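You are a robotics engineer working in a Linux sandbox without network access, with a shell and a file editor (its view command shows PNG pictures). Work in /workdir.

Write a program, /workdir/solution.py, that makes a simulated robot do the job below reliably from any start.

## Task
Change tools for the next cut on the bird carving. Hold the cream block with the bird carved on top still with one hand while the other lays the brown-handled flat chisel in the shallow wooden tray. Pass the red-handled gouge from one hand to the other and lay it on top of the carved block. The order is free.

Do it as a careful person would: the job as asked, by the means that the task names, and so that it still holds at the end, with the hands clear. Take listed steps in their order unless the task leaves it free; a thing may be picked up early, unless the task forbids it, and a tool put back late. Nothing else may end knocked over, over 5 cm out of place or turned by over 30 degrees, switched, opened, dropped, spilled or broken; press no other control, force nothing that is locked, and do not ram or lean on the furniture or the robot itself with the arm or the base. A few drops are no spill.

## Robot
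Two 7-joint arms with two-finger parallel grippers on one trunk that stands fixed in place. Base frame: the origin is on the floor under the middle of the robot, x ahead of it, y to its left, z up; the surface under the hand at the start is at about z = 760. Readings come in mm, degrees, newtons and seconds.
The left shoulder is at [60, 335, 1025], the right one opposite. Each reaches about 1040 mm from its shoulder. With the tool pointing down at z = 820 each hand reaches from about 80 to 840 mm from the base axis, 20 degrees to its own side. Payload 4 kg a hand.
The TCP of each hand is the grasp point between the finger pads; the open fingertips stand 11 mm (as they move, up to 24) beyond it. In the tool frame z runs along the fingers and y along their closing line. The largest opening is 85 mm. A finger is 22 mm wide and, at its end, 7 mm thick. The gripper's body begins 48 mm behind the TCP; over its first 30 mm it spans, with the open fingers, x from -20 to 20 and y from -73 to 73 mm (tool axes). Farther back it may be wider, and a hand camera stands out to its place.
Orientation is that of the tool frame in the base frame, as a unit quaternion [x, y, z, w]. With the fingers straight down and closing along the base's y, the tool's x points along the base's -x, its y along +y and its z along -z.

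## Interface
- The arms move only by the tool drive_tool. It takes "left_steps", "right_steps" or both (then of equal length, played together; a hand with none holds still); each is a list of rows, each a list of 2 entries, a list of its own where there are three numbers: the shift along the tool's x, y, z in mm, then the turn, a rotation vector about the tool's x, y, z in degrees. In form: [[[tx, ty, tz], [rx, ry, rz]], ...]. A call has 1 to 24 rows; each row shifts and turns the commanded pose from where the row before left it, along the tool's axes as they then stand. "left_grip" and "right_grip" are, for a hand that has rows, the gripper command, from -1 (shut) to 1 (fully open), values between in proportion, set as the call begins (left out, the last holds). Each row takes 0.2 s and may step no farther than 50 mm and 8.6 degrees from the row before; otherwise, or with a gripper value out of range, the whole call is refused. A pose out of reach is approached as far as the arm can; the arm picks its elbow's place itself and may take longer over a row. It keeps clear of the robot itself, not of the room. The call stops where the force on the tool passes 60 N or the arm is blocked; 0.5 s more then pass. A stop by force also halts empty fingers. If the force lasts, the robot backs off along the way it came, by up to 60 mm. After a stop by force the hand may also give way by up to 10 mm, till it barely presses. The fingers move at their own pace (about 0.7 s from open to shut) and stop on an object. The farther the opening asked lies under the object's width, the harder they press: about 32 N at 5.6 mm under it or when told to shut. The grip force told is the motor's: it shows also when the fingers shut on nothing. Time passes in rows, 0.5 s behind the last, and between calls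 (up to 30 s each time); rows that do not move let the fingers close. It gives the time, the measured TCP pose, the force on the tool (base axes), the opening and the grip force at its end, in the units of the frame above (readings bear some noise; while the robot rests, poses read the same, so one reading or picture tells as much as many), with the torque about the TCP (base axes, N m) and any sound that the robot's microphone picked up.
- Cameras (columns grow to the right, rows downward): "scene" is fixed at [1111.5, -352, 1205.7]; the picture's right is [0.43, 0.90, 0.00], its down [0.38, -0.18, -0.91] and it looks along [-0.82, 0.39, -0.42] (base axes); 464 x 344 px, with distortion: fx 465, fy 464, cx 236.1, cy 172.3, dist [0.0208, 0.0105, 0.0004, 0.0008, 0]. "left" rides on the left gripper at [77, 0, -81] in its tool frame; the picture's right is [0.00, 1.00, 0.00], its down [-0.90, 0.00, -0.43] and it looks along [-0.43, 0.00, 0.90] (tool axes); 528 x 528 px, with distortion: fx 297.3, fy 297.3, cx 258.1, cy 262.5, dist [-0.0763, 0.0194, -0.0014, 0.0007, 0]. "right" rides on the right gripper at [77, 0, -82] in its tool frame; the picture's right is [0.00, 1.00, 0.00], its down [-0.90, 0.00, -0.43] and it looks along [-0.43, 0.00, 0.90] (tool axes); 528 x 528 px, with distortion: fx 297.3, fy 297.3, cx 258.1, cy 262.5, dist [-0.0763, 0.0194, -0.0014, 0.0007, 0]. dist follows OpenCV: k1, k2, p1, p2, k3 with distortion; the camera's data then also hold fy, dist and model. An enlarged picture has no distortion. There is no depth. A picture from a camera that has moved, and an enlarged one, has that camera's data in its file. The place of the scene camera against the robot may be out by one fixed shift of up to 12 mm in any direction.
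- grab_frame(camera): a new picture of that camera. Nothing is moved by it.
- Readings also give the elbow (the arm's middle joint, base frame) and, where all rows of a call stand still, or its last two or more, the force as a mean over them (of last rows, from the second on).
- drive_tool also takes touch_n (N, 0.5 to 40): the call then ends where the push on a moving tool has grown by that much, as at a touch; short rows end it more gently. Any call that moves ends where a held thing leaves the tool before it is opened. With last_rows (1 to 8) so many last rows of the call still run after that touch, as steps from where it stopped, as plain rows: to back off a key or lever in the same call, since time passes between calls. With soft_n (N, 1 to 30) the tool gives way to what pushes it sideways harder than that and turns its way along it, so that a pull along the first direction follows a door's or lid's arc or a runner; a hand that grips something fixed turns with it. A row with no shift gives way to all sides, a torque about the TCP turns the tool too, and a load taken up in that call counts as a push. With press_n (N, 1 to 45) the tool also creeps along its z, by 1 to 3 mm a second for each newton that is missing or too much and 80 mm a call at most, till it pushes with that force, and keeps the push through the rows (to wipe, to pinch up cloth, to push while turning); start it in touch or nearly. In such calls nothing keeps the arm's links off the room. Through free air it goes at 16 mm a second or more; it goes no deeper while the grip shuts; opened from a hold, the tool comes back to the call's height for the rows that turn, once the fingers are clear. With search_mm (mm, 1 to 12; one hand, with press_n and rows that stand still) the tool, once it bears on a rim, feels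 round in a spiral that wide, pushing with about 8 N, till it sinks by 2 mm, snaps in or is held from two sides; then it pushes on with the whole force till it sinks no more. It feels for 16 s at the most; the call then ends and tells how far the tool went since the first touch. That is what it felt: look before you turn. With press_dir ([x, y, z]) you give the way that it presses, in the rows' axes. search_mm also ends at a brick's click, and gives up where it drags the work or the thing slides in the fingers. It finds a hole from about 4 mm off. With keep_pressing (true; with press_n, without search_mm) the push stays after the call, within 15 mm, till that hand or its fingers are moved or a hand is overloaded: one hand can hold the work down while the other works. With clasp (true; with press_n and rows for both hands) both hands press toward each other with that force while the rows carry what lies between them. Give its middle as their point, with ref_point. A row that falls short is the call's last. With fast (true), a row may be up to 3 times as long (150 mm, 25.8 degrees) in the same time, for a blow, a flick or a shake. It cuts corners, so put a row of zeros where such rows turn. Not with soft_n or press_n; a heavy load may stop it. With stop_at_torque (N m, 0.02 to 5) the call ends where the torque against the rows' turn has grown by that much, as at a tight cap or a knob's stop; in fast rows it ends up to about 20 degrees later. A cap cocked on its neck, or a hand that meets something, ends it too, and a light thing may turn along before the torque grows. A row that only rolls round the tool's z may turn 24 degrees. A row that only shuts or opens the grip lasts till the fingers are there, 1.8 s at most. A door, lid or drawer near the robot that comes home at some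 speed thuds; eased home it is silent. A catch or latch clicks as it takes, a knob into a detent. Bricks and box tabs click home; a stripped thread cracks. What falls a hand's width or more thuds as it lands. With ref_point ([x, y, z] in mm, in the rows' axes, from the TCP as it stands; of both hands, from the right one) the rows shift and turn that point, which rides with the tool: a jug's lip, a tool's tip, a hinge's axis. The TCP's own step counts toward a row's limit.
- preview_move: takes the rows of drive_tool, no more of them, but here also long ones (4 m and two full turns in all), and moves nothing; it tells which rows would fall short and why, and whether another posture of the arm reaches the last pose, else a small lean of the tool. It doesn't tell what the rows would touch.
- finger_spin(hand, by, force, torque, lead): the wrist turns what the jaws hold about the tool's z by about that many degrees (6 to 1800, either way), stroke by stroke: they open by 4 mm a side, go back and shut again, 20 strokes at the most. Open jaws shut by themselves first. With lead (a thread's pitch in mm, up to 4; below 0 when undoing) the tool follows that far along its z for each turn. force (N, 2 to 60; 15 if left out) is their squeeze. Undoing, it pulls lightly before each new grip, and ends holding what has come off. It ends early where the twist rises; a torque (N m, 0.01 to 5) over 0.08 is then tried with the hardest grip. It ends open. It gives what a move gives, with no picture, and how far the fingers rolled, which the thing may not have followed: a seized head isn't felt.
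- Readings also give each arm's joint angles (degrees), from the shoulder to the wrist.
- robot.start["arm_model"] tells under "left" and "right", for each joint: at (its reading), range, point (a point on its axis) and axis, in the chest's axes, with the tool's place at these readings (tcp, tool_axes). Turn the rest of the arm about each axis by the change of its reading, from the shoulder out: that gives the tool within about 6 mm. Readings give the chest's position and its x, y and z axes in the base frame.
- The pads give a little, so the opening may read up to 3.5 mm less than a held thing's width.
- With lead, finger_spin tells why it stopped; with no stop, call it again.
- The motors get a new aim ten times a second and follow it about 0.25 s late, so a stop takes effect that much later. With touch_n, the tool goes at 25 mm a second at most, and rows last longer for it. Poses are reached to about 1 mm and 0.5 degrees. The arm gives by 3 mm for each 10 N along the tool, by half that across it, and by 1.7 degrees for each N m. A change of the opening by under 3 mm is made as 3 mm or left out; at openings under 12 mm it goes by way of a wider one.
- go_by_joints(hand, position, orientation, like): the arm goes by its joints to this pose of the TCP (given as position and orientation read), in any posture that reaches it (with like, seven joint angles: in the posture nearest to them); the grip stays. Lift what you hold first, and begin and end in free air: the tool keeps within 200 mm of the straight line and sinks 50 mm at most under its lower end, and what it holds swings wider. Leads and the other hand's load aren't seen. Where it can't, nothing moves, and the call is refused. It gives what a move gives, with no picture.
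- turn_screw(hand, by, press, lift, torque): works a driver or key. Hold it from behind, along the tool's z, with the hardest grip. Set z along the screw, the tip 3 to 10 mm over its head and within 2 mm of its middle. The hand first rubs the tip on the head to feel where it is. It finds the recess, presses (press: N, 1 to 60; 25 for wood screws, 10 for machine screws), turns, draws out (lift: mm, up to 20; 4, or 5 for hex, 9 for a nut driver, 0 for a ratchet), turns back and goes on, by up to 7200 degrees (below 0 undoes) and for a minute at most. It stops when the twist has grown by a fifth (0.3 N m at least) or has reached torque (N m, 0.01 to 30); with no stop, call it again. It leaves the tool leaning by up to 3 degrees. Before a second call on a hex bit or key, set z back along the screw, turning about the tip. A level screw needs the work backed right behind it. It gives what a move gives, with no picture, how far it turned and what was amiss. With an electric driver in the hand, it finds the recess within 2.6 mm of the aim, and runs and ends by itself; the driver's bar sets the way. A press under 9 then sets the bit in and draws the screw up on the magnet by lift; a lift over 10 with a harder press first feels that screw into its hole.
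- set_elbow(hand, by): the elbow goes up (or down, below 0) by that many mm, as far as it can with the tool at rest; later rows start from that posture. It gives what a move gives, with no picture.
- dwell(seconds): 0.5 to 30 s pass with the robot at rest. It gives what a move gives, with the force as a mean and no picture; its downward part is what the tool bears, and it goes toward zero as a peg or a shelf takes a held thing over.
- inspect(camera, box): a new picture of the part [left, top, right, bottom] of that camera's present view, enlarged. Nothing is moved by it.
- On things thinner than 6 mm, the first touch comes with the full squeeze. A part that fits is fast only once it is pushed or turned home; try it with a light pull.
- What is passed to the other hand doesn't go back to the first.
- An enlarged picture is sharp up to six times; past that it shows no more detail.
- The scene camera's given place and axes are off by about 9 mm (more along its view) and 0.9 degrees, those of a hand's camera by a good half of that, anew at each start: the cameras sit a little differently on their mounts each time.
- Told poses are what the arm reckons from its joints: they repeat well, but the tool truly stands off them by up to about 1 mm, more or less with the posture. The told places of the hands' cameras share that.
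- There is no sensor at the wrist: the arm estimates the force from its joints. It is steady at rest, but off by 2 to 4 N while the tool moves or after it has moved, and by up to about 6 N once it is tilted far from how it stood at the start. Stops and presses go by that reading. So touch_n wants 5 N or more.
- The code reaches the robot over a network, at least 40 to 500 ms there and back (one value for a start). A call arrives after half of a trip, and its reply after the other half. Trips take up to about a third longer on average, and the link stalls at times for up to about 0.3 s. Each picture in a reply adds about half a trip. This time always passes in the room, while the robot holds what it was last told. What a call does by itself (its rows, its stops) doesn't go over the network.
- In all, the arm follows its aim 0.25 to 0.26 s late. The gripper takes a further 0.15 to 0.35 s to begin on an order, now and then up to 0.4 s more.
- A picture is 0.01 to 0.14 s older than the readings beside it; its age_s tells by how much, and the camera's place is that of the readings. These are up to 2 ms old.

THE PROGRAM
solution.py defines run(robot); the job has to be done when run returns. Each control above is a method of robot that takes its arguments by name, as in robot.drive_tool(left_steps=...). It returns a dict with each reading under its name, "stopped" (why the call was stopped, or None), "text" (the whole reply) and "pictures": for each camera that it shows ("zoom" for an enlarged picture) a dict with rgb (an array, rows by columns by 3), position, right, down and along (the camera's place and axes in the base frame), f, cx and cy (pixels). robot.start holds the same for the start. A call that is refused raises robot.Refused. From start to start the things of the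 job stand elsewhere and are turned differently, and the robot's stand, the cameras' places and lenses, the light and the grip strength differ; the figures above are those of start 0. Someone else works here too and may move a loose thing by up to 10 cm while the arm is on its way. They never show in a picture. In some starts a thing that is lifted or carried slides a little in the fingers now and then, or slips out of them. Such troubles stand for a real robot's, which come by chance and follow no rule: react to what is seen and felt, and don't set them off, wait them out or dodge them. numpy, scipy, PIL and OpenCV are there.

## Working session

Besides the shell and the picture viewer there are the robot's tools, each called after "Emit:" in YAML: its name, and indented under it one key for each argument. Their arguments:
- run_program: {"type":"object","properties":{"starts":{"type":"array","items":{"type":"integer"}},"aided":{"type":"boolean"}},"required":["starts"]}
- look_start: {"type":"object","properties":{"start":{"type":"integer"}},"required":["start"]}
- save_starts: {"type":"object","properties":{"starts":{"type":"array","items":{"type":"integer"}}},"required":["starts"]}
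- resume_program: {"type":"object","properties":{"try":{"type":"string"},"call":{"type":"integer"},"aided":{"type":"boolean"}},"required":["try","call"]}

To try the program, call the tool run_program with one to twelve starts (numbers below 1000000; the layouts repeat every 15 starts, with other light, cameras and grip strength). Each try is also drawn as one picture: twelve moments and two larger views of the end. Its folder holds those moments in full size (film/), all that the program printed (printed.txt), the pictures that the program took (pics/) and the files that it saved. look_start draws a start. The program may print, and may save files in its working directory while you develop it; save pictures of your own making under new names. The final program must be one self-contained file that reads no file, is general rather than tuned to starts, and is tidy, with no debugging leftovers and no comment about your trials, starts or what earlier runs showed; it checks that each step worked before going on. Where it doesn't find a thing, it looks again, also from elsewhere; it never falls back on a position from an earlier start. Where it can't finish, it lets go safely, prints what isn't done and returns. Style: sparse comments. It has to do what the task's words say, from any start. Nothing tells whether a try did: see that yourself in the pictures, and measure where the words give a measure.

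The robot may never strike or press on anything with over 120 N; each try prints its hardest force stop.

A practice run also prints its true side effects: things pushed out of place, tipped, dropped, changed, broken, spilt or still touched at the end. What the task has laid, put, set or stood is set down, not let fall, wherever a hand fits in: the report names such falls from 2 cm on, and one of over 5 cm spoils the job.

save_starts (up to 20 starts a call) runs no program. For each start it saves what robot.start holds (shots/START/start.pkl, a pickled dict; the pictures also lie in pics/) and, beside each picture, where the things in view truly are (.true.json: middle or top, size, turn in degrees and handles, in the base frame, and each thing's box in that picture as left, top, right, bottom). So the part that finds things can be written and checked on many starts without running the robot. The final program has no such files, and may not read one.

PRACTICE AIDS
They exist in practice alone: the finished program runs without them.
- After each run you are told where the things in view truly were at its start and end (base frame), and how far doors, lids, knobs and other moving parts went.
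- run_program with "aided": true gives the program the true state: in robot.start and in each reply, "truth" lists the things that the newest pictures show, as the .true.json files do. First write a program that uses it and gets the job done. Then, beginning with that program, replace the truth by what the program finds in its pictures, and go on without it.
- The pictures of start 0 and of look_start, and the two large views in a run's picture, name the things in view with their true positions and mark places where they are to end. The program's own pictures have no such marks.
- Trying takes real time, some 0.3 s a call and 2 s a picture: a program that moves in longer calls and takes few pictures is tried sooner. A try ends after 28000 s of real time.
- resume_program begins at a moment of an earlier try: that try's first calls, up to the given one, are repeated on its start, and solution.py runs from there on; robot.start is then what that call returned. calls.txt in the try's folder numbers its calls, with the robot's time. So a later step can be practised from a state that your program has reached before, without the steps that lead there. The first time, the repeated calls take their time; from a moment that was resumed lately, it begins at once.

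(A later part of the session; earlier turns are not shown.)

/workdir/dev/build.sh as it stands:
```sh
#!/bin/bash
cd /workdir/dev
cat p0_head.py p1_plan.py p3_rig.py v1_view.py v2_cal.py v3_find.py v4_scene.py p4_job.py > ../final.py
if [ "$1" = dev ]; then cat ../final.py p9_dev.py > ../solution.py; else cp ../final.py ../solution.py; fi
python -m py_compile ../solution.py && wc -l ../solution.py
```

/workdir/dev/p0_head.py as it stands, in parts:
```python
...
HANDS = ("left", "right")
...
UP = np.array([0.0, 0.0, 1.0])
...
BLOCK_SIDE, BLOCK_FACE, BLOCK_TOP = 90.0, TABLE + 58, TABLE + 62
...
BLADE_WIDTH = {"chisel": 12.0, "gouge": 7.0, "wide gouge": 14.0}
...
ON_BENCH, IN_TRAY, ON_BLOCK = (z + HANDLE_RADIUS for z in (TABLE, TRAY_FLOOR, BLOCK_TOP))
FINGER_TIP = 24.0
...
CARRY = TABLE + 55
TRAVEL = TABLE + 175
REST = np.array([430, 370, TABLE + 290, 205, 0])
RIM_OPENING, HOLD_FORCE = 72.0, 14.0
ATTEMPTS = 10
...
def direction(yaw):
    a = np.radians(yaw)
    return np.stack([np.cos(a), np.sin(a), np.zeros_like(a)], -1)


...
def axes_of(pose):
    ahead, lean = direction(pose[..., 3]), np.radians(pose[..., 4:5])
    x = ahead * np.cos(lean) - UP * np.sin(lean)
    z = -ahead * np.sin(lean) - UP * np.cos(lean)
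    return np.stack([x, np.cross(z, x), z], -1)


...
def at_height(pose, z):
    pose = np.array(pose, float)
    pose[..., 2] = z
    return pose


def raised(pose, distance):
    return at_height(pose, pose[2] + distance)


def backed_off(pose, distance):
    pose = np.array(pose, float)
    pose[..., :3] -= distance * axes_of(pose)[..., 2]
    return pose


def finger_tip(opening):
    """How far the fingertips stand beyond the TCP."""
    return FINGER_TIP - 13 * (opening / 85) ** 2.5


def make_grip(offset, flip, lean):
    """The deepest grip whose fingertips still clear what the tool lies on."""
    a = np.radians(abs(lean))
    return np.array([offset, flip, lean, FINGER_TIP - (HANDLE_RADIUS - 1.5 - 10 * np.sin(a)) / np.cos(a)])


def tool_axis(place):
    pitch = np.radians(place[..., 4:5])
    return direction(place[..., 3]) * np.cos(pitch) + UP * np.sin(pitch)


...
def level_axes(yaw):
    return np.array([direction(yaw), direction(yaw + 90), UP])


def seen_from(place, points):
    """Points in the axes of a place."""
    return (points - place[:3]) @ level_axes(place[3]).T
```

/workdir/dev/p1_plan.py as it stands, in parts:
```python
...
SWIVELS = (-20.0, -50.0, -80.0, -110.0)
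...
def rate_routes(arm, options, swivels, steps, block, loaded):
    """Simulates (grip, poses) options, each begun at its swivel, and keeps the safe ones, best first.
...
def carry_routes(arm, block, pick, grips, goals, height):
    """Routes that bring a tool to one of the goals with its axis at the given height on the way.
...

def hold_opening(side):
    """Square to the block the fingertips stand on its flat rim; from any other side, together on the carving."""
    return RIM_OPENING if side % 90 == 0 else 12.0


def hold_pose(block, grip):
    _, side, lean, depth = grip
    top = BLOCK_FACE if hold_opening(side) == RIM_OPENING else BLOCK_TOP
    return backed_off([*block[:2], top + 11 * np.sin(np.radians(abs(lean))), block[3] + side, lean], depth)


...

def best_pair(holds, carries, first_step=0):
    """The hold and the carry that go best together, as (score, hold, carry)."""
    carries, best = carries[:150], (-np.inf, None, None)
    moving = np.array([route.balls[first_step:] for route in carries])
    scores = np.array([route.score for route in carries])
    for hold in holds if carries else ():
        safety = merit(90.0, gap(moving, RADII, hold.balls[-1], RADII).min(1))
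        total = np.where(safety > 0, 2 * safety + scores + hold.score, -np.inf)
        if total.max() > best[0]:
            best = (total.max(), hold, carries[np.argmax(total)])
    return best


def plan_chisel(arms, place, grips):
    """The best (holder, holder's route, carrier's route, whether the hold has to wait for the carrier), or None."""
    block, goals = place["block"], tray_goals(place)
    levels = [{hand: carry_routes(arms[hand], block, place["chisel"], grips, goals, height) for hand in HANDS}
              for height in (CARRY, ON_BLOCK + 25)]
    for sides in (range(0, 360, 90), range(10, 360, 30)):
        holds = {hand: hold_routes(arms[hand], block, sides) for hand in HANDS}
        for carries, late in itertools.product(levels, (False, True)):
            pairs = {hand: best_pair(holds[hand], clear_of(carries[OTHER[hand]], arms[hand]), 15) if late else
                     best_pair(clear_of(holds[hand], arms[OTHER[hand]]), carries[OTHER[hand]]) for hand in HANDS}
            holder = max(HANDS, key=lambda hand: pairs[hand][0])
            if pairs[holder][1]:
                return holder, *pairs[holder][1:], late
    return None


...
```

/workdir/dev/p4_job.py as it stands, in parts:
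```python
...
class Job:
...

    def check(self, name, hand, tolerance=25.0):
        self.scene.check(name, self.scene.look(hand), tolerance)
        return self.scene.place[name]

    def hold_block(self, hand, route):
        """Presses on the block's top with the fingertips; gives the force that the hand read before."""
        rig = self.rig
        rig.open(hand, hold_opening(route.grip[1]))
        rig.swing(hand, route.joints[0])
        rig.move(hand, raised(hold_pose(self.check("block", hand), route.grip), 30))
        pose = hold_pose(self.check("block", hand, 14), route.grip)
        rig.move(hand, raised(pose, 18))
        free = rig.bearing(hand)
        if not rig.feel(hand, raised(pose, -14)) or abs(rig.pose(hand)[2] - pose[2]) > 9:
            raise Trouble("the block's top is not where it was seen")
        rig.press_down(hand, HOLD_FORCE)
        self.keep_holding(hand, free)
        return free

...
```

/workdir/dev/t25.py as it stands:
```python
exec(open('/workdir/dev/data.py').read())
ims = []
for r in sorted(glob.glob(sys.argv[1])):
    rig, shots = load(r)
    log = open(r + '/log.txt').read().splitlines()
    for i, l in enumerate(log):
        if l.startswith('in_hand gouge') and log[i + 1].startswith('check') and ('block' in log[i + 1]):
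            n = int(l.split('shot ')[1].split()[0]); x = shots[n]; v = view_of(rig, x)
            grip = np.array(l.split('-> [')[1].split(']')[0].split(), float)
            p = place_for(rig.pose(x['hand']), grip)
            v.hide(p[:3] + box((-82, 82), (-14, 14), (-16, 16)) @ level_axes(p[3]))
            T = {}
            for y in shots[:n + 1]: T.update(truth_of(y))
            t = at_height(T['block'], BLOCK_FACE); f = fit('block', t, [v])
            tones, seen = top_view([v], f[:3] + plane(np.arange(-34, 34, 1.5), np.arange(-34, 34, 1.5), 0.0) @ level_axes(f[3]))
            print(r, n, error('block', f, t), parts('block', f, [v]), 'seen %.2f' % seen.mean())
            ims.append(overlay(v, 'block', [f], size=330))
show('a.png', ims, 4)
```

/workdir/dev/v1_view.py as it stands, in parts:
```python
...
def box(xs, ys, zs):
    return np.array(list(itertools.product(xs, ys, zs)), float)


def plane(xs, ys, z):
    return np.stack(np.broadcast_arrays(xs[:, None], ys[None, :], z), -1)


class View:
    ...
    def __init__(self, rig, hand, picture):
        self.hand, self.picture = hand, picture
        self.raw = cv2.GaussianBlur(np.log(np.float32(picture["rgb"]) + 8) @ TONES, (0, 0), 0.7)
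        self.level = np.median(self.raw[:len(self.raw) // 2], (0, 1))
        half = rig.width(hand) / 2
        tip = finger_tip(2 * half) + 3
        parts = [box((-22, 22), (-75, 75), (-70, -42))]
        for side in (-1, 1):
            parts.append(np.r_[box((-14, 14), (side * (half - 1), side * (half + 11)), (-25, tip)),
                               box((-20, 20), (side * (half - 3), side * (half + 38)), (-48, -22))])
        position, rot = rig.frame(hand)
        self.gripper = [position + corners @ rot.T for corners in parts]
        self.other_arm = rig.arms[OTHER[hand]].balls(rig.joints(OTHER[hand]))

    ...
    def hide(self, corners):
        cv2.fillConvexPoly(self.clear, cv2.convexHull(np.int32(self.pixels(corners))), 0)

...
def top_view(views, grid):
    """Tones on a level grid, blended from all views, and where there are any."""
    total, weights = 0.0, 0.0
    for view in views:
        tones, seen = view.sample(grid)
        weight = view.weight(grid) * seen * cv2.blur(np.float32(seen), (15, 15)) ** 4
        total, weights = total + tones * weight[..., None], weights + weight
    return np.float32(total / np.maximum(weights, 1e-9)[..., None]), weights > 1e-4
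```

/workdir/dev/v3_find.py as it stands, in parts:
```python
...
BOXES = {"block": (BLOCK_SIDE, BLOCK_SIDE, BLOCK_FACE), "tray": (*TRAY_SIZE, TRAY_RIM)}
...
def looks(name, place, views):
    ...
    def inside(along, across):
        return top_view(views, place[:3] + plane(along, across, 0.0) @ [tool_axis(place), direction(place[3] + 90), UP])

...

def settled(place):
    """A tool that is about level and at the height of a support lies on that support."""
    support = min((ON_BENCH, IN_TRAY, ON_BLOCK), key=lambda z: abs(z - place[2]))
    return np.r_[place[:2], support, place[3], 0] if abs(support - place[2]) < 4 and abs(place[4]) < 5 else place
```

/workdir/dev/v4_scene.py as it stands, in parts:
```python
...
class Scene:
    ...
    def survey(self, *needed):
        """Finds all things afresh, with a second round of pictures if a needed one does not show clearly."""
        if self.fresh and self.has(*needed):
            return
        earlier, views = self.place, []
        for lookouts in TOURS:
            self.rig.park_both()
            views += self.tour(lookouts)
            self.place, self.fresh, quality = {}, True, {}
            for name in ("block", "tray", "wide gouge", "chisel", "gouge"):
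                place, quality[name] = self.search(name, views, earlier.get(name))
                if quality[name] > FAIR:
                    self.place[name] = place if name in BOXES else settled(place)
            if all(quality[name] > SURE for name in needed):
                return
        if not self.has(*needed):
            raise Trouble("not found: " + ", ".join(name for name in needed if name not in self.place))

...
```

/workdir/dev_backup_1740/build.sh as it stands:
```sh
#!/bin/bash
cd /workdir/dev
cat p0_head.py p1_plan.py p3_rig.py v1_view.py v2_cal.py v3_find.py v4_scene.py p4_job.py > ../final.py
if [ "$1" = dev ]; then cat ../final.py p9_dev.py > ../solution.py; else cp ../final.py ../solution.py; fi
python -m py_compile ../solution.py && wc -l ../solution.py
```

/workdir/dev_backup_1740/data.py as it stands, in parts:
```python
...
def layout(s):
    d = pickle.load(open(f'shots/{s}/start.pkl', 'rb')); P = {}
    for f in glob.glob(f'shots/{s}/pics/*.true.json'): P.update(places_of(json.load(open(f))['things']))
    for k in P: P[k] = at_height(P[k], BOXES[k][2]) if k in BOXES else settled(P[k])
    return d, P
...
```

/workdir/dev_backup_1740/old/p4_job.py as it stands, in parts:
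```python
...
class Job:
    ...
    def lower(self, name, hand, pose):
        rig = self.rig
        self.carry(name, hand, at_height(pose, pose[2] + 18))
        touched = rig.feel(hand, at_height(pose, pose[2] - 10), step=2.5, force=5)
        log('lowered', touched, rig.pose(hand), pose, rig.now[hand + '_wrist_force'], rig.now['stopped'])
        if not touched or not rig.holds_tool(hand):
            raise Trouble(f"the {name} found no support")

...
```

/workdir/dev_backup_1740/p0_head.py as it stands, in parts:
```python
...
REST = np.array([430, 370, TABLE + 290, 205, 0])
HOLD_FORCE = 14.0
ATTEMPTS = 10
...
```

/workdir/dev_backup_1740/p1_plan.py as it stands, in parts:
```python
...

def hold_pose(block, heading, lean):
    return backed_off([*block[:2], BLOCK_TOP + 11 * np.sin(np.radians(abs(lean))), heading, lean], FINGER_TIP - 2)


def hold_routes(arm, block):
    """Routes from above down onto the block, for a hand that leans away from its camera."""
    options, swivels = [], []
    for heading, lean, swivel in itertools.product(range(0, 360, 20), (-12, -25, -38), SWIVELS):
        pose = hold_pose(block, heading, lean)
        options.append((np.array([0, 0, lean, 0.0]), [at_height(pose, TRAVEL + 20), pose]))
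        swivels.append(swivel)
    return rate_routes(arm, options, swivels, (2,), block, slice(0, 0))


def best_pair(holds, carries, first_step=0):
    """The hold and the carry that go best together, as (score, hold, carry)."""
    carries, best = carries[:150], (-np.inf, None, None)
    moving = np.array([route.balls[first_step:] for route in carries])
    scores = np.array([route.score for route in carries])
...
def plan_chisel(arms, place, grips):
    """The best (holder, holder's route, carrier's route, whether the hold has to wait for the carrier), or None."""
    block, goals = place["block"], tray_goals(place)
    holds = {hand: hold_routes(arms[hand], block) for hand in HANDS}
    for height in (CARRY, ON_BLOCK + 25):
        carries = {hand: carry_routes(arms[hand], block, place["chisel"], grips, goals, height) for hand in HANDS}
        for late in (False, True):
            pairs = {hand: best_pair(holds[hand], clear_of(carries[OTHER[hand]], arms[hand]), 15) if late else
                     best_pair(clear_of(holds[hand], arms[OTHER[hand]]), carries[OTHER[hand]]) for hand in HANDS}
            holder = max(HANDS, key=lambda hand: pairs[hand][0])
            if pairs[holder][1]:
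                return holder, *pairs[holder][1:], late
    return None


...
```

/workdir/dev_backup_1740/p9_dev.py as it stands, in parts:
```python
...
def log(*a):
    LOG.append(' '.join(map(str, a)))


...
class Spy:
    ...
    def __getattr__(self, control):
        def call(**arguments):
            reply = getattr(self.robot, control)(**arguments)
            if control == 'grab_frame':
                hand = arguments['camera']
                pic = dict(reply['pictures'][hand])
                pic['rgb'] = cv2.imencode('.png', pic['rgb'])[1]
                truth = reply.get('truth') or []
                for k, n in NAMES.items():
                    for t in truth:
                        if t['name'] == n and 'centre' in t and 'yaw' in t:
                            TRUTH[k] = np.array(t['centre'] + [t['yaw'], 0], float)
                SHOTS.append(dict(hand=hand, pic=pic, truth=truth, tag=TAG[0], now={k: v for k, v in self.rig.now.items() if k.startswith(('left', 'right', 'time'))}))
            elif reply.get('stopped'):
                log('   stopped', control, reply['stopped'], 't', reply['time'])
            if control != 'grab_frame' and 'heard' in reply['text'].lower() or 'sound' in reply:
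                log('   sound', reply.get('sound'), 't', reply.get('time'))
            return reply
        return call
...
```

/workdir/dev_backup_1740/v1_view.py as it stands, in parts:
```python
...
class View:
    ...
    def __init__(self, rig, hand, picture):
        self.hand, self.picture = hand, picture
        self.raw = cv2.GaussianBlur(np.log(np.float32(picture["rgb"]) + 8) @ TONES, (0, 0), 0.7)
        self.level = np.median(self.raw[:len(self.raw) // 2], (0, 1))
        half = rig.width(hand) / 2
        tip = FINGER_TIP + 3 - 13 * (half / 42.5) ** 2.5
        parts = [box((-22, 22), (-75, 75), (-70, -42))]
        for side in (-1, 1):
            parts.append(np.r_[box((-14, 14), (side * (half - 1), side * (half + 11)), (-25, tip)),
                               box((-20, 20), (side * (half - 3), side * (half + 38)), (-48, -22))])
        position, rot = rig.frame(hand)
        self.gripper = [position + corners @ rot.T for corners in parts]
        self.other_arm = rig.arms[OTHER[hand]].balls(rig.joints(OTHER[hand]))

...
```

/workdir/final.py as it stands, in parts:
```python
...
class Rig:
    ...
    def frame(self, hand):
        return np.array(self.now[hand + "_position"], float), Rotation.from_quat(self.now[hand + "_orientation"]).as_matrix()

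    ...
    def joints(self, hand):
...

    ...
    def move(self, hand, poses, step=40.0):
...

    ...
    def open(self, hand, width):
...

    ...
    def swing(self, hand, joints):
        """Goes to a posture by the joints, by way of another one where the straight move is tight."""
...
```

View /workdir/my/a.png

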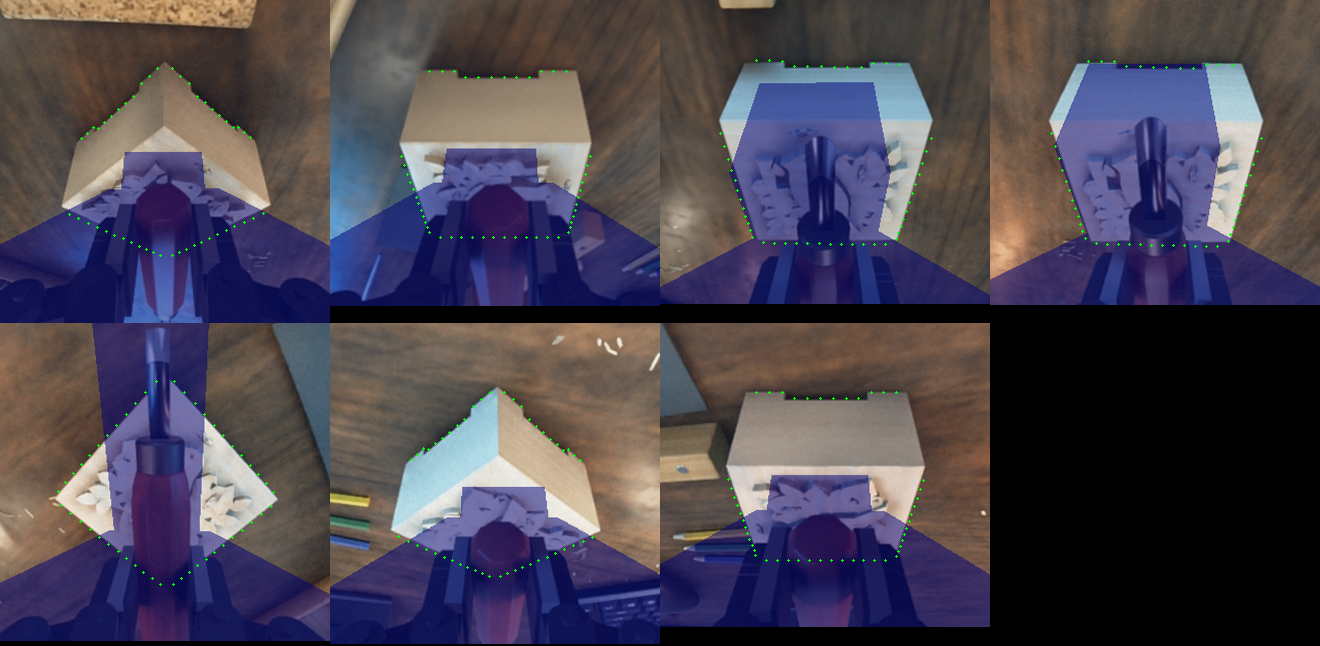

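```bash
cd /workdir && python - <<'EOF'
def sub(p, old, new):
    s = open(p).read(); assert s.count(old) == 1, (p, old, s.count(old)); open(p, 'w').write(s.replace(old, new))
def between(p, a, b, new):
    s = open(p).read(); i = s.index(a); j = s.index(b, i) if b else len(s); open(p, 'w').write(s[:i] + new + s[j:])

sub('dev/p0_head.py', 'RIM_OPENING, HOLD_FORCE = 72.0, 14.0', 'HOLD_FORCE = 14.0')
between('dev/p0_head.py', 'def finger_tip(', 'def make_grip(', '')
sub('dev/v1_view.py', 'tip = finger_tip(2 * half) + 3', 'tip = FINGER_TIP + 3 - 13 * (half / 42.5) ** 2.5')
between('dev/p1_plan.py', 'def hold_opening', 'def best_pair', '''def hold_pose(block, heading, lean):
    """The hand's pose with the lower edge of its shut fingertips on the middle of the carving."""
    pose = np.array([*block[:2], BLOCK_TOP, heading, lean])
    pose[:3] -= 10 * np.sign(lean) * axes_of(pose)[:, 0]
    return backed_off(pose, FINGER_TIP)


def hold_routes(arm, block):
    """Routes from above down onto the block."""
    options, swivels = [], []
    for heading, lean, swivel in itertools.product(range(0, 360, 20), (12, 0, -12, -25, -38), SWIVELS):
        pose = hold_pose(block, heading, lean)
        options.append((np.array([0, 0, lean, FINGER_TIP]), [at_height(pose, TRAVEL + 20), pose]))
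        swivels.append(swivel)
    return rate_routes(arm, options, swivels, (2,), block, slice(0, 0))


''')
between('dev/p1_plan.py', '    levels = [{hand: carry_routes', '            pairs = {', '''    holds = {hand: hold_routes(arms[hand], block) for hand in HANDS}
    for height in (CARRY, ON_BLOCK + 25):
        carries = {hand: carry_routes(arms[hand], block, place["chisel"], grips, goals, height) for hand in HANDS}
        for late in (False, True):
''')
p = 'dev/p4_job.py'
between(p, '        """Presses on the block', '        free = rig.bearing', '''        """Holds the block down with shut fingers, which cannot catch on the carving; gives the force read before."""
        rig, bearing = self.rig, route.poses[-1, 3:]
        rig.open(hand, 0)
        rig.swing(hand, route.joints[0])
        rig.move(hand, raised(hold_pose(self.check("block", hand), *bearing), 30))
        pose = hold_pose(self.check("block", hand, 14), *bearing)
        rig.move(hand, raised(pose, 18))
'''.replace('bearing', 'attitude'))
between('dev/v3_find.py', '\n\ndef settled', None, '')
sub('dev/v4_scene.py', 'else settled(place)', 'else self.settled(place)')
sub('dev/v4_scene.py', '''    def check(self''', '''    def settled(self, tool):
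        """A tool that is about level and at the height of what is under it lies flat on that."""
        height = ON_BENCH
        for name, z in (("tray", IN_TRAY), ("block", ON_BLOCK)):
            if name in self.place and (2 * np.abs(seen_from(self.place[name], tool[:3])[:2]) < BOXES[name][:2]).all():
                height = z
        return np.r_[tool[:2], height, tool[3], 0] if abs(height - tool[2]) < 5 and abs(tool[4]) < 5 else tool

    def check(self''')
sub('dev/v4_scene.py', '''        for view in views:
            view.hide(places[best, :3] + box((-82, 82), (-14, 14), (-16, 16)) @ level_axes(places[best, 3]))
''', '''        blade = BLADE_WIDTH[name] / 2 + 4
        for view, part in itertools.product(views, (box((-80, 39), (-13, 13), (-13, 13)), box((33, 80), (-blade, blade), (-7, 7)))):
            view.hide(points_on(places[best], part))
''')
sub('dev/p0_head.py', '''def seen_from(''', '''def points_on(place, points):
    """Points given along, across and over a place, in the base frame."""
    return place[:3] + points @ [tool_axis(place), direction(place[3] + 90), UP]


def seen_from(''')
sub('dev/v3_find.py', 'place[:3] + plane(along, across, 0.0) @ [tool_axis(place), direction(place[3] + 90), UP])', 'points_on(place, plane(along, across, 0.0)))')
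sub('dev/data.py', "else settled(P[k])", "else np.r_[P[k][:2], P[k][2] - 0.5, P[k][3:]]")
sub('dev/t25.py', "v.hide(p[:3] + box((-82, 82), (-14, 14), (-16, 16)) @ level_axes(p[3]))", "[v.hide(points_on(p, b)) for b in (box((-80, 39), (-13, 13), (-13, 13)), box((33, 80), (-7.5, 7.5), (-7, 7)))]")
EOF
python dev/t25.py 'runs/011_*'; python dev/t_plan2.py 0 1 2 3 4 5 6 7 8 9 10 11 12 13 14
```

```text
runs/011_start18 95 [ 1.  -0.5  0.   0.4  0. ] edges [0.0, 0.96, 0.91, 0.0] sight [0.0, 1.0, 1.0, 0.0] clearness 0.81 looks 0.60 seen 0.01
runs/011_start21 33 [-0.4  1.5  0.   0.   0. ] edges [0.0, 0.77, 0.9, 0.77] sight [0.0, 0.25, 1.0, 0.25] clearness 0.76 looks 1.00 seen 0.09
runs/011_start25 33 [ 1.  -2.   0.  -0.4  0. ] edges [0.75, 0.97, 0.61, 0.0] sight [1.0, 1.0, 0.75, 0.0] clearness 0.85 looks 1.00 seen 0.42
runs/011_start27 59 [ 1.  -1.   0.   0.4  0. ] edges [0.68, 0.98, 0.85, 0.0] sight [0.75, 1.0, 0.75, 0.0] clearness 0.85 looks 1.00 seen 0.39
runs/011_start27 74 [0.  0.  0.  0.4 0. ] edges [0.85, 0.96, 0.94, 0.87] sight [0.25, 0.75, 0.75, 0.25] clearness 0.82 looks 1.00 seen 0.29
runs/011_start39 33 [-0.5  1.5  0.   0.4  0. ] edges [0.95, 0.0, 0.0, 0.9] sight [1.0, 0.0, 0.0, 1.0] clearness 0.80 looks 1.00 seen 0.05
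runs/011_start43 33 [ 0.5 -0.   0.  -0.8  0. ] edges [0.91, 0.85, 0.0, 0.75] sight [1.0, 0.25, 0.0, 0.5] clearness 0.79 looks 1.00 seen 0.11
0 [ 655. -143. -179.] 1.1s holder right hold [ 657. -139.  848.   60.  -12.] 1.04 grip [-12. 180.  12.  17.] 0.81 late False lift 832 gap 65
1 [ 659. -128. -124.] 2.8s holder right hold [ 660. -123.  848.  260.   12.] 1.05 grip [-12. 180.   0.  15.] 0.88 late False lift 830 gap 115
2 [816. -87. 152.] 0.6s holder right hold [813. -93. 847.  60. -38.] 0.84 grip [-12.   0. -24.  19.] 0.79 late False lift 832 gap 82
3 [597. 204. -93.] 3.3s holder left hold [596. 211. 847. 280. -38.] 0.88 grip [-12. 180.   0.  15.] 0.87 late False lift 830 gap 40
4 [ 713. -145. -176.] 2.2s holder right hold [ 713. -146.  848.   80.  -25.] 0.96 grip [-12.   0.   0.  15.] 0.95 late False lift 830 gap 73
5 [620. 154.  86.] 2.3s holder left hold [621. 161. 847. 260. -38.] 0.88 grip [-12. 180.  24.  19.] 0.66 late False lift 832 gap 57
6 [ 549. -243.  -63.] 3.0s holder right hold [ 549. -243.  846.  280.    0.] 1.13 grip [-12.   0. -12.  17.] 0.87 late False lift 832 gap 62
7 [ 740. -157. -129.] 0.8s holder right hold [ 737. -163.  847.   60.  -38.] 0.88 grip [-12.   0. -24.  19.] 0.79 late False lift 832 gap 52
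8 [ 736. -199.   98.] 1.5s holder right hold [ 740. -196.  848.   40.  -12.] 1.02 grip [-12.   0.   0.  15.] 0.96 late False lift 830 gap 105
9 [ 768.  -53. -121.] 0.8s holder right hold [765. -59. 847.  60. -38.] 0.85 grip [-12. 180.  24.  19.] 0.38 late False lift 832 gap 65
10 [ 641. -226. -180.] 3.0s holder right hold [ 641. -226.  846.  340.    0.] 1.13 grip [-12. 180.   0.  15.] 0.94 late False lift 830 gap 104
11 [ 753. -178.  178.] 1.2s holder right hold [ 758. -178.  848.    0.  -12.] 0.99 grip [-12. 180.  12.  17.] 0.88 late False lift 832 gap 106
12 [ 654. -205. -162.] 1.9s holder right hold [ 653. -206.  848.   60.  -25.] 0.97 grip [-12.   0. -12.  17.] 0.81 late False lift 832 gap 70
13 [ 743. -242.  174.] 0.8s holder right hold [ 737. -244.  847.   20.  -38.] 0.88 grip [-12. 180.  24.  19.] 0.72 late False lift 832 gap 64
14 [ 592. -193.  175.] 2.9s holder right hold [ 592. -193.  846.  300.    0.] 1.13 grip [-12.   0.   0.  15.] 0.91 late False lift 830 gap 87
```

View /workdir/my/a.png

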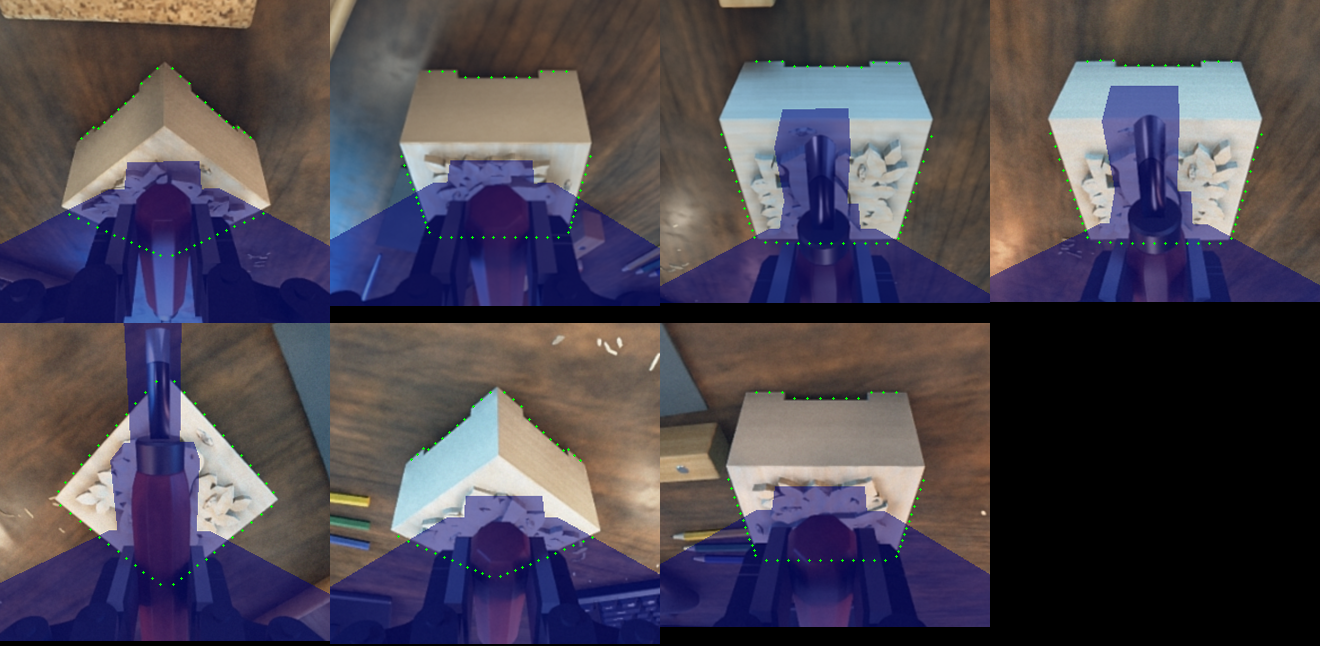

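```bash
cd /workdir && python - <<'EOF'
def sub(p, old, new):
    s = open(p).read(); assert s.count(old) == 1, (p, old, s.count(old)); open(p, 'w').write(s.replace(old, new))
sub('dev/p9_dev.py', "log('   stopped', control, reply['stopped'], 't', reply['time'])", "log('   stop', reply['stopped'].replace('the force on the tool changed by as much as was asked', 'touch').split(';')[0][8:], 't', reply['time'])")
sub('dev/p9_dev.py', """            if control != 'grab_frame' and 'heard' in reply['text'].lower() or 'sound' in reply:
                log('   sound', reply.get('sound'), 't', reply.get('time'))
""", """            if control != 'grab_frame' and 'heard' in reply['text'].lower():
                log('   sound', [l for l in reply['text'].splitlines() if 'heard' in l.lower()], 't', reply.get('time'))
""")
EOF
dev/build.sh dev
```

```text
1402 ../solution.py
```

Emit:
run_program:
  starts: [18,23,27,35]
  aided: true

```text
start 18: the program ran to its end; ended at 247 s after 140 calls; force stops 0; side effects: none; picture: runs/012_start18/film.png
truly, at the start (base frame, mm): carved bird block middle [597.0, 204.0, 791.0], turned -93.0 degrees; flat chisel middle [559.0, 71.0, 771.0], turned -25.0 degrees; tool tray top [330.0, 8.0, 765.0], turned 130.0 degrees; narrow gouge middle [413.0, 203.0, 771.0], turned -150.0 degrees; wide gouge middle [365.0, 37.0, 776.0], turned 132.0 degrees; tool tray middle [330.0, 8.0, 771.0], turned 130.0 degrees; sanding block middle [565.0, 385.0, 775.0], turned -10.0 degrees; control key middle [765.0, 362.0, 776.0], slid to -0.0 (shut 0.0, open 3.0); function key middle [777.0, 342.0, 776.0], slid to -0.0 (shut 0.0, open 3.0); rubber carving mat middle [580.0, -285.0, 761.0], turned -87.0 degrees
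truly, at the end (base frame, mm): carved bird block middle [597.0, 204.0, 791.0], turned -93.0 degrees; flat chisel middle [316.0, -4.0, 776.0], turned -51.0 degrees; narrow gouge middle [596.0, 204.0, 832.0], turned 42.0 degrees; sanding block middle [565.0, 385.0, 775.0], turned -10.0 degrees; art brush middle [525.0, -500.0, 765.0], turned -87.0 degrees; rubber carving mat middle [580.0, -285.0, 761.0], turned -87.0 degrees; amplifier power switch middle [679.0, -439.0, 823.0], turned to -22.0 degrees (shut -22.0, open 22.0); source knob middle [682.0, -489.0, 822.0], turned to 0.0 degrees (shut 0.0, open 70.0); volume knob middle [685.0, -545.0, 822.0], turned to 0.0 degrees (shut 0.0, open 270.0); amplifier middle [700.0, -500.0, 787.0], turned -90.0 degrees; speaker plug middle [727.0, -553.0, 826.0], turned -90.0 degrees; eraser middle [730.0, -330.0, 766.0], turned -70.0 degrees; wide gouge middle [365.0, 37.0, 776.0], turned 132.0 degrees
truly, parts that move: control key slides from 0 (shut) to 3 (open) mm: -0 at the start, -0 to -0 on the way, -0 at the end; function key slides from 0 (shut) to 3 (open) mm: -0 at the start, -0 to -0 on the way, -0 at the end; shift key slides from 0 (shut) to 3 (open) mm: -0 at the start, -0 to -0 on the way, -0 at the end; amplifier power switch turns from -22 (shut) to 22 (open) degrees: -22 at the start, -22 to -22 on the way, -22 at the end; source knob turns from 0 (shut) to 70 (open) degrees: 0 at the start, 0 to 0 on the way, 0 at the end; volume knob turns from 0 (shut) to 270 (open) degrees: 0 at the start, 0 to 0 on the way, 0 at the end; alt key slides from 0 (shut) to 3 (open) mm: -0 at the start, -0 to -0 on the way, -0 at the end; space bar slides from 0 (shut) to 3 (open) mm: -0 at the start, -0 to -0 on the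 way, -0 at the end
With the chisel: the block is not seen where it was.

start 23: the program ran to its end; ended at 247 s after 117 calls; force stops 0; side effects: none; picture: runs/012_start23/film.png
truly, at the start (base frame, mm): carved bird block middle [736.0, -199.0, 791.0], turned 98.0 degrees; flat chisel middle [609.0, 21.0, 771.0], turned -25.0 degrees; tool tray top [402.0, -141.0, 765.0], turned -170.0 degrees; narrow gouge middle [447.0, 80.0, 771.0], turned -179.0 degrees; tool tray middle [402.0, -141.0, 771.0], turned -170.0 degrees; rubber carving mat middle [630.0, -335.0, 761.0], turned -87.0 degrees; wide gouge middle [394.0, -97.0, 776.0], turned -168.0 degrees; amplifier power switch middle [729.0, -489.0, 823.0], turned to -22.0 degrees (shut -22.0, open 22.0); art brush middle [575.0, -550.0, 765.0], turned -87.0 degrees; wood chip middle [690.0, 20.0, 761.0], turned -90.0 degrees; eraser middle [780.0, -380.0, 766.0], turned -70.0 degrees; source knob middle [732.0, -539.0, 822.0], turned to 0.0 degrees (shut 0.0, open 70.0); sanding block middle [615.0, 335.0, 775.0], turned -10.0 degrees; pencil middle [836.0, -271.0, 764.0], turned -87.0 degrees; amplifier middle [750.0, -550.0, 787.0], turned -90.0 degrees
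truly, at the end (base frame, mm): carved bird block middle [736.0, -199.0, 791.0], turned 98.0 degrees; flat chisel middle [406.0, -157.0, 776.0], turned 9.0 degrees; tool tray top [402.0, -141.0, 765.0], turned -170.0 degrees; narrow gouge middle [735.0, -199.0, 832.0], turned 9.0 degrees; sanding block middle [615.0, 335.0, 775.0], turned -10.0 degrees; rubber carving mat middle [630.0, -335.0, 761.0], turned -87.0 degrees; tool tray middle [402.0, -141.0, 771.0], turned -170.0 degrees; art brush middle [575.0, -550.0, 765.0], turned -87.0 degrees; wide gouge middle [394.0, -97.0, 776.0], turned -168.0 degrees; amplifier power switch middle [729.0, -489.0, 823.0], turned to -22.0 degrees (shut -22.0, open 22.0); source knob middle [732.0, -539.0, 822.0], turned to 0.0 degrees (shut 0.0, open 70.0); volume knob middle [735.0, -595.0, 822.0], turned to 0.0 degrees (shut 0.0, open 270.0)
truly, parts that move: amplifier power switch turns from -22 (shut) to 22 (open) degrees: -22 at the start, -22 to -22 on the way, -22 at the end; source knob turns from 0 (shut) to 70 (open) degrees: 0 at the start, 0 to 0 on the way, 0 at the end; volume knob turns from 0 (shut) to 270 (open) degrees: 0 at the start, 0 to 0 on the way, 0 at the end; control key slides from 0 (shut) to 3 (open) mm: -0 at the start, -0 to -0 on the way, -0 at the end; function key slides from 0 (shut) to 3 (open) mm: -0 at the start, -0 to -0 on the way, -0 at the end; alt key slides from 0 (shut) to 3 (open) mm: -0 at the start, -0 to -0 on the way, -0 at the end; shift key slides from 0 (shut) to 3 (open) mm: -0 at the start, -0 to -0 on the way, -0 at the end; letter z key slides from 0 (shut) to 3 (open) mm: -0 at the start, -0 to -0 on the way, -0 at the end

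start 27: the program ran to its end; ended at 309 s after 134 calls; force stops 0; side effects: none; picture: runs/012_start27/film.png
truly, at the start (base frame, mm): carved bird block middle [654.0, -205.0, 791.0], turned -162.0 degrees; flat chisel middle [609.0, -29.0, 771.0], turned -25.0 degrees; tool tray top [397.0, -279.0, 765.0], turned 13.0 degrees; narrow gouge middle [508.0, -121.0, 771.0], turned 8.0 degrees; wide gouge middle [407.0, -323.0, 776.0], turned 15.0 degrees; tool tray middle [397.0, -279.0, 771.0], turned 13.0 degrees; rubber carving mat middle [630.0, -385.0, 761.0], turned -87.0 degrees; wood chip middle [690.0, -30.0, 761.0], turned -90.0 degrees; wood chip middle [680.0, -74.0, 761.0], turned -91.0 degrees; wood chip middle [697.0, -57.0, 761.0], turned -90.0 degrees; amplifier power switch middle [729.0, -539.0, 823.0], turned to -22.0 degrees (shut -22.0, open 22.0); art brush middle [575.0, -600.0, 765.0], turned -87.0 degrees; sanding block middle [615.0, 285.0, 775.0], turned -10.0 degrees; eraser middle [780.0, -430.0, 766.0], turned -70.0 degrees; amplifier middle [750.0, -600.0, 787.0], turned -90.0 degrees
truly, at the end (base frame, mm): carved bird block middle [654.0, -205.0, 791.0], turned -162.0 degrees; flat chisel middle [391.0, -263.0, 776.0], turned 14.0 degrees; tool tray top [397.0, -279.0, 765.0], turned 13.0 degrees; narrow gouge middle [653.0, -208.0, 832.0], turned -73.0 degrees; wide gouge middle [407.0, -323.0, 776.0], turned 15.0 degrees; tool tray middle [397.0, -279.0, 771.0], turned 13.0 degrees; sanding block middle [615.0, 285.0, 775.0], turned -10.0 degrees; rubber carving mat middle [630.0, -385.0, 761.0], turned -87.0 degrees; art brush middle [575.0, -600.0, 765.0], turned -87.0 degrees; amplifier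 power switch middle [729.0, -539.0, 823.0], turned to -22.0 degrees (shut -22.0, open 22.0); source knob middle [732.0, -589.0, 822.0], turned to 0.0 degrees (shut 0.0, open 70.0)
truly, parts that move: amplifier power switch turns from -22 (shut) to 22 (open) degrees: -22 at the start, -22 to -22 on the way, -22 at the end; control key slides from 0 (shut) to 3 (open) mm: -0 at the start, -0 to -0 on the way, -0 at the end; function key slides from 0 (shut) to 3 (open) mm: -0 at the start, -0 to -0 on the way, -0 at the end; alt key slides from 0 (shut) to 3 (open) mm: -0 at the start, -0 to -0 on the way, -0 at the end; shift key slides from 0 (shut) to 3 (open) mm: -0 at the start, -0 to -0 on the way, -0 at the end; letter z key slides from 0 (shut) to 3 (open) mm: -0 at the start, -0 to -0 on the way, -0 at the end; caps lock key slides from 0 (shut) to 3 (open) mm: -0 at the start, -0 to -0 on the way, -0 at the end; letter x key slides from 0 (shut) to 3 (open) mm: -0 at the start, -0 to -0 on the way, -0 at the end

start 35: the program ran to its end; ended at 297 s after 147 calls; force stops 0; side effects: none; picture: runs/012_start35/film.png
truly, at the start (base frame, mm): carved bird block middle [620.0, 154.0, 791.0], turned 86.0 degrees; flat chisel middle [559.0, 21.0, 771.0], turned -25.0 degrees; tool tray top [331.0, -309.0, 765.0], turned 12.0 degrees; narrow gouge middle [445.0, 192.0, 771.0], turned 148.0 degrees; sanding block middle [565.0, 335.0, 775.0], turned -10.0 degrees; wood chip middle [630.0, -24.0, 761.0], turned -91.0 degrees; tool tray middle [331.0, -309.0, 771.0], turned 12.0 degrees; wood chip middle [647.0, -7.0, 761.0], turned -90.0 degrees; wood chip middle [640.0, 20.0, 761.0], turned -90.0 degrees; wide gouge middle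 [340.0, -353.0, 776.0], turned 14.0 degrees; control key middle [765.0, 312.0, 776.0], slid to -0.0 (shut 0.0, open 3.0); rubber carving mat middle [580.0, -335.0, 761.0], turned -87.0 degrees; function key middle [777.0, 292.0, 776.0], slid to -0.0 (shut 0.0, open 3.0); alt key middle [790.0, 272.0, 776.0], slid to -0.0 (shut 0.0, open 3.0); shift key middle [786.0, 314.0, 778.0], slid to -0.0 (shut 0.0, open 3.0); letter z key middle [802.0, 288.0, 778.0], slid to -0.0 (shut 0.0, open 3.0)
truly, at the end (base frame, mm): carved bird block middle [620.0, 154.0, 791.0], turned 86.0 degrees; flat chisel middle [327.0, -292.0, 776.0], turned -168.0 degrees; tool tray top [331.0, -309.0, 765.0], turned 12.0 degrees; narrow gouge middle [620.0, 154.0, 832.0], turned 86.0 degrees; wide gouge middle [340.0, -353.0, 776.0], turned 14.0 degrees; tool tray middle [331.0, -309.0, 771.0], turned 12.0 degrees; sanding block middle [565.0, 335.0, 775.0], turned -10.0 degrees; rubber carving mat middle [580.0, -335.0, 761.0], turned -87.0 degrees; amplifier power switch middle [679.0, -489.0, 823.0], turned to -22.0 degrees (shut -22.0, open 22.0); art brush middle [525.0, -550.0, 765.0], turned -87.0 degrees; source knob middle [682.0, -539.0, 822.0], turned to 0.0 degrees (shut 0.0, open 70.0); volume knob middle [685.0, -595.0, 822.0], turned to 0.0 degrees (shut 0.0, open 270.0); amplifier middle [700.0, -550.0, 787.0], turned -90.0 degrees; control key middle [765.0, 312.0, 776.0], slid to -0.0 (shut 0.0, open 3.0); speaker plug middle [727.0, -603.0, 826.0], turned -90.0 degrees; plain basswood block middle [760.0, 525.0, 791.0], turned -82.0 degrees
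truly, parts that move: control key slides from 0 (shut) to 3 (open) mm: -0 at the start, -0 to -0 on the way, -0 at the end; function key slides from 0 (shut) to 3 (open) mm: -0 at the start, -0 to -0 on the way, -0 at the end; alt key slides from 0 (shut) to 3 (open) mm: -0 at the start, -0 to -0 on the way, -0 at the end; shift key slides from 0 (shut) to 3 (open) mm: -0 at the start, -0 to -0 on the way, -0 at the end; letter z key slides from 0 (shut) to 3 (open) mm: -0 at the start, -0 to -0 on the way, -0 at the end; amplifier power switch turns from -22 (shut) to 22 (open) degrees: -22 at the start, -22 to -22 on the way, -22 at the end; letter x key slides from 0 (shut) to 3 (open) mm: -0 at the start, -0 to -0 on the way, -0 at the end; letter c key slides from 0 (shut) to 3 (open) mm: -0 at the start, -0 to -0 on the way, -0 at the end
With the gouge: the fingers missed the gouge.
```

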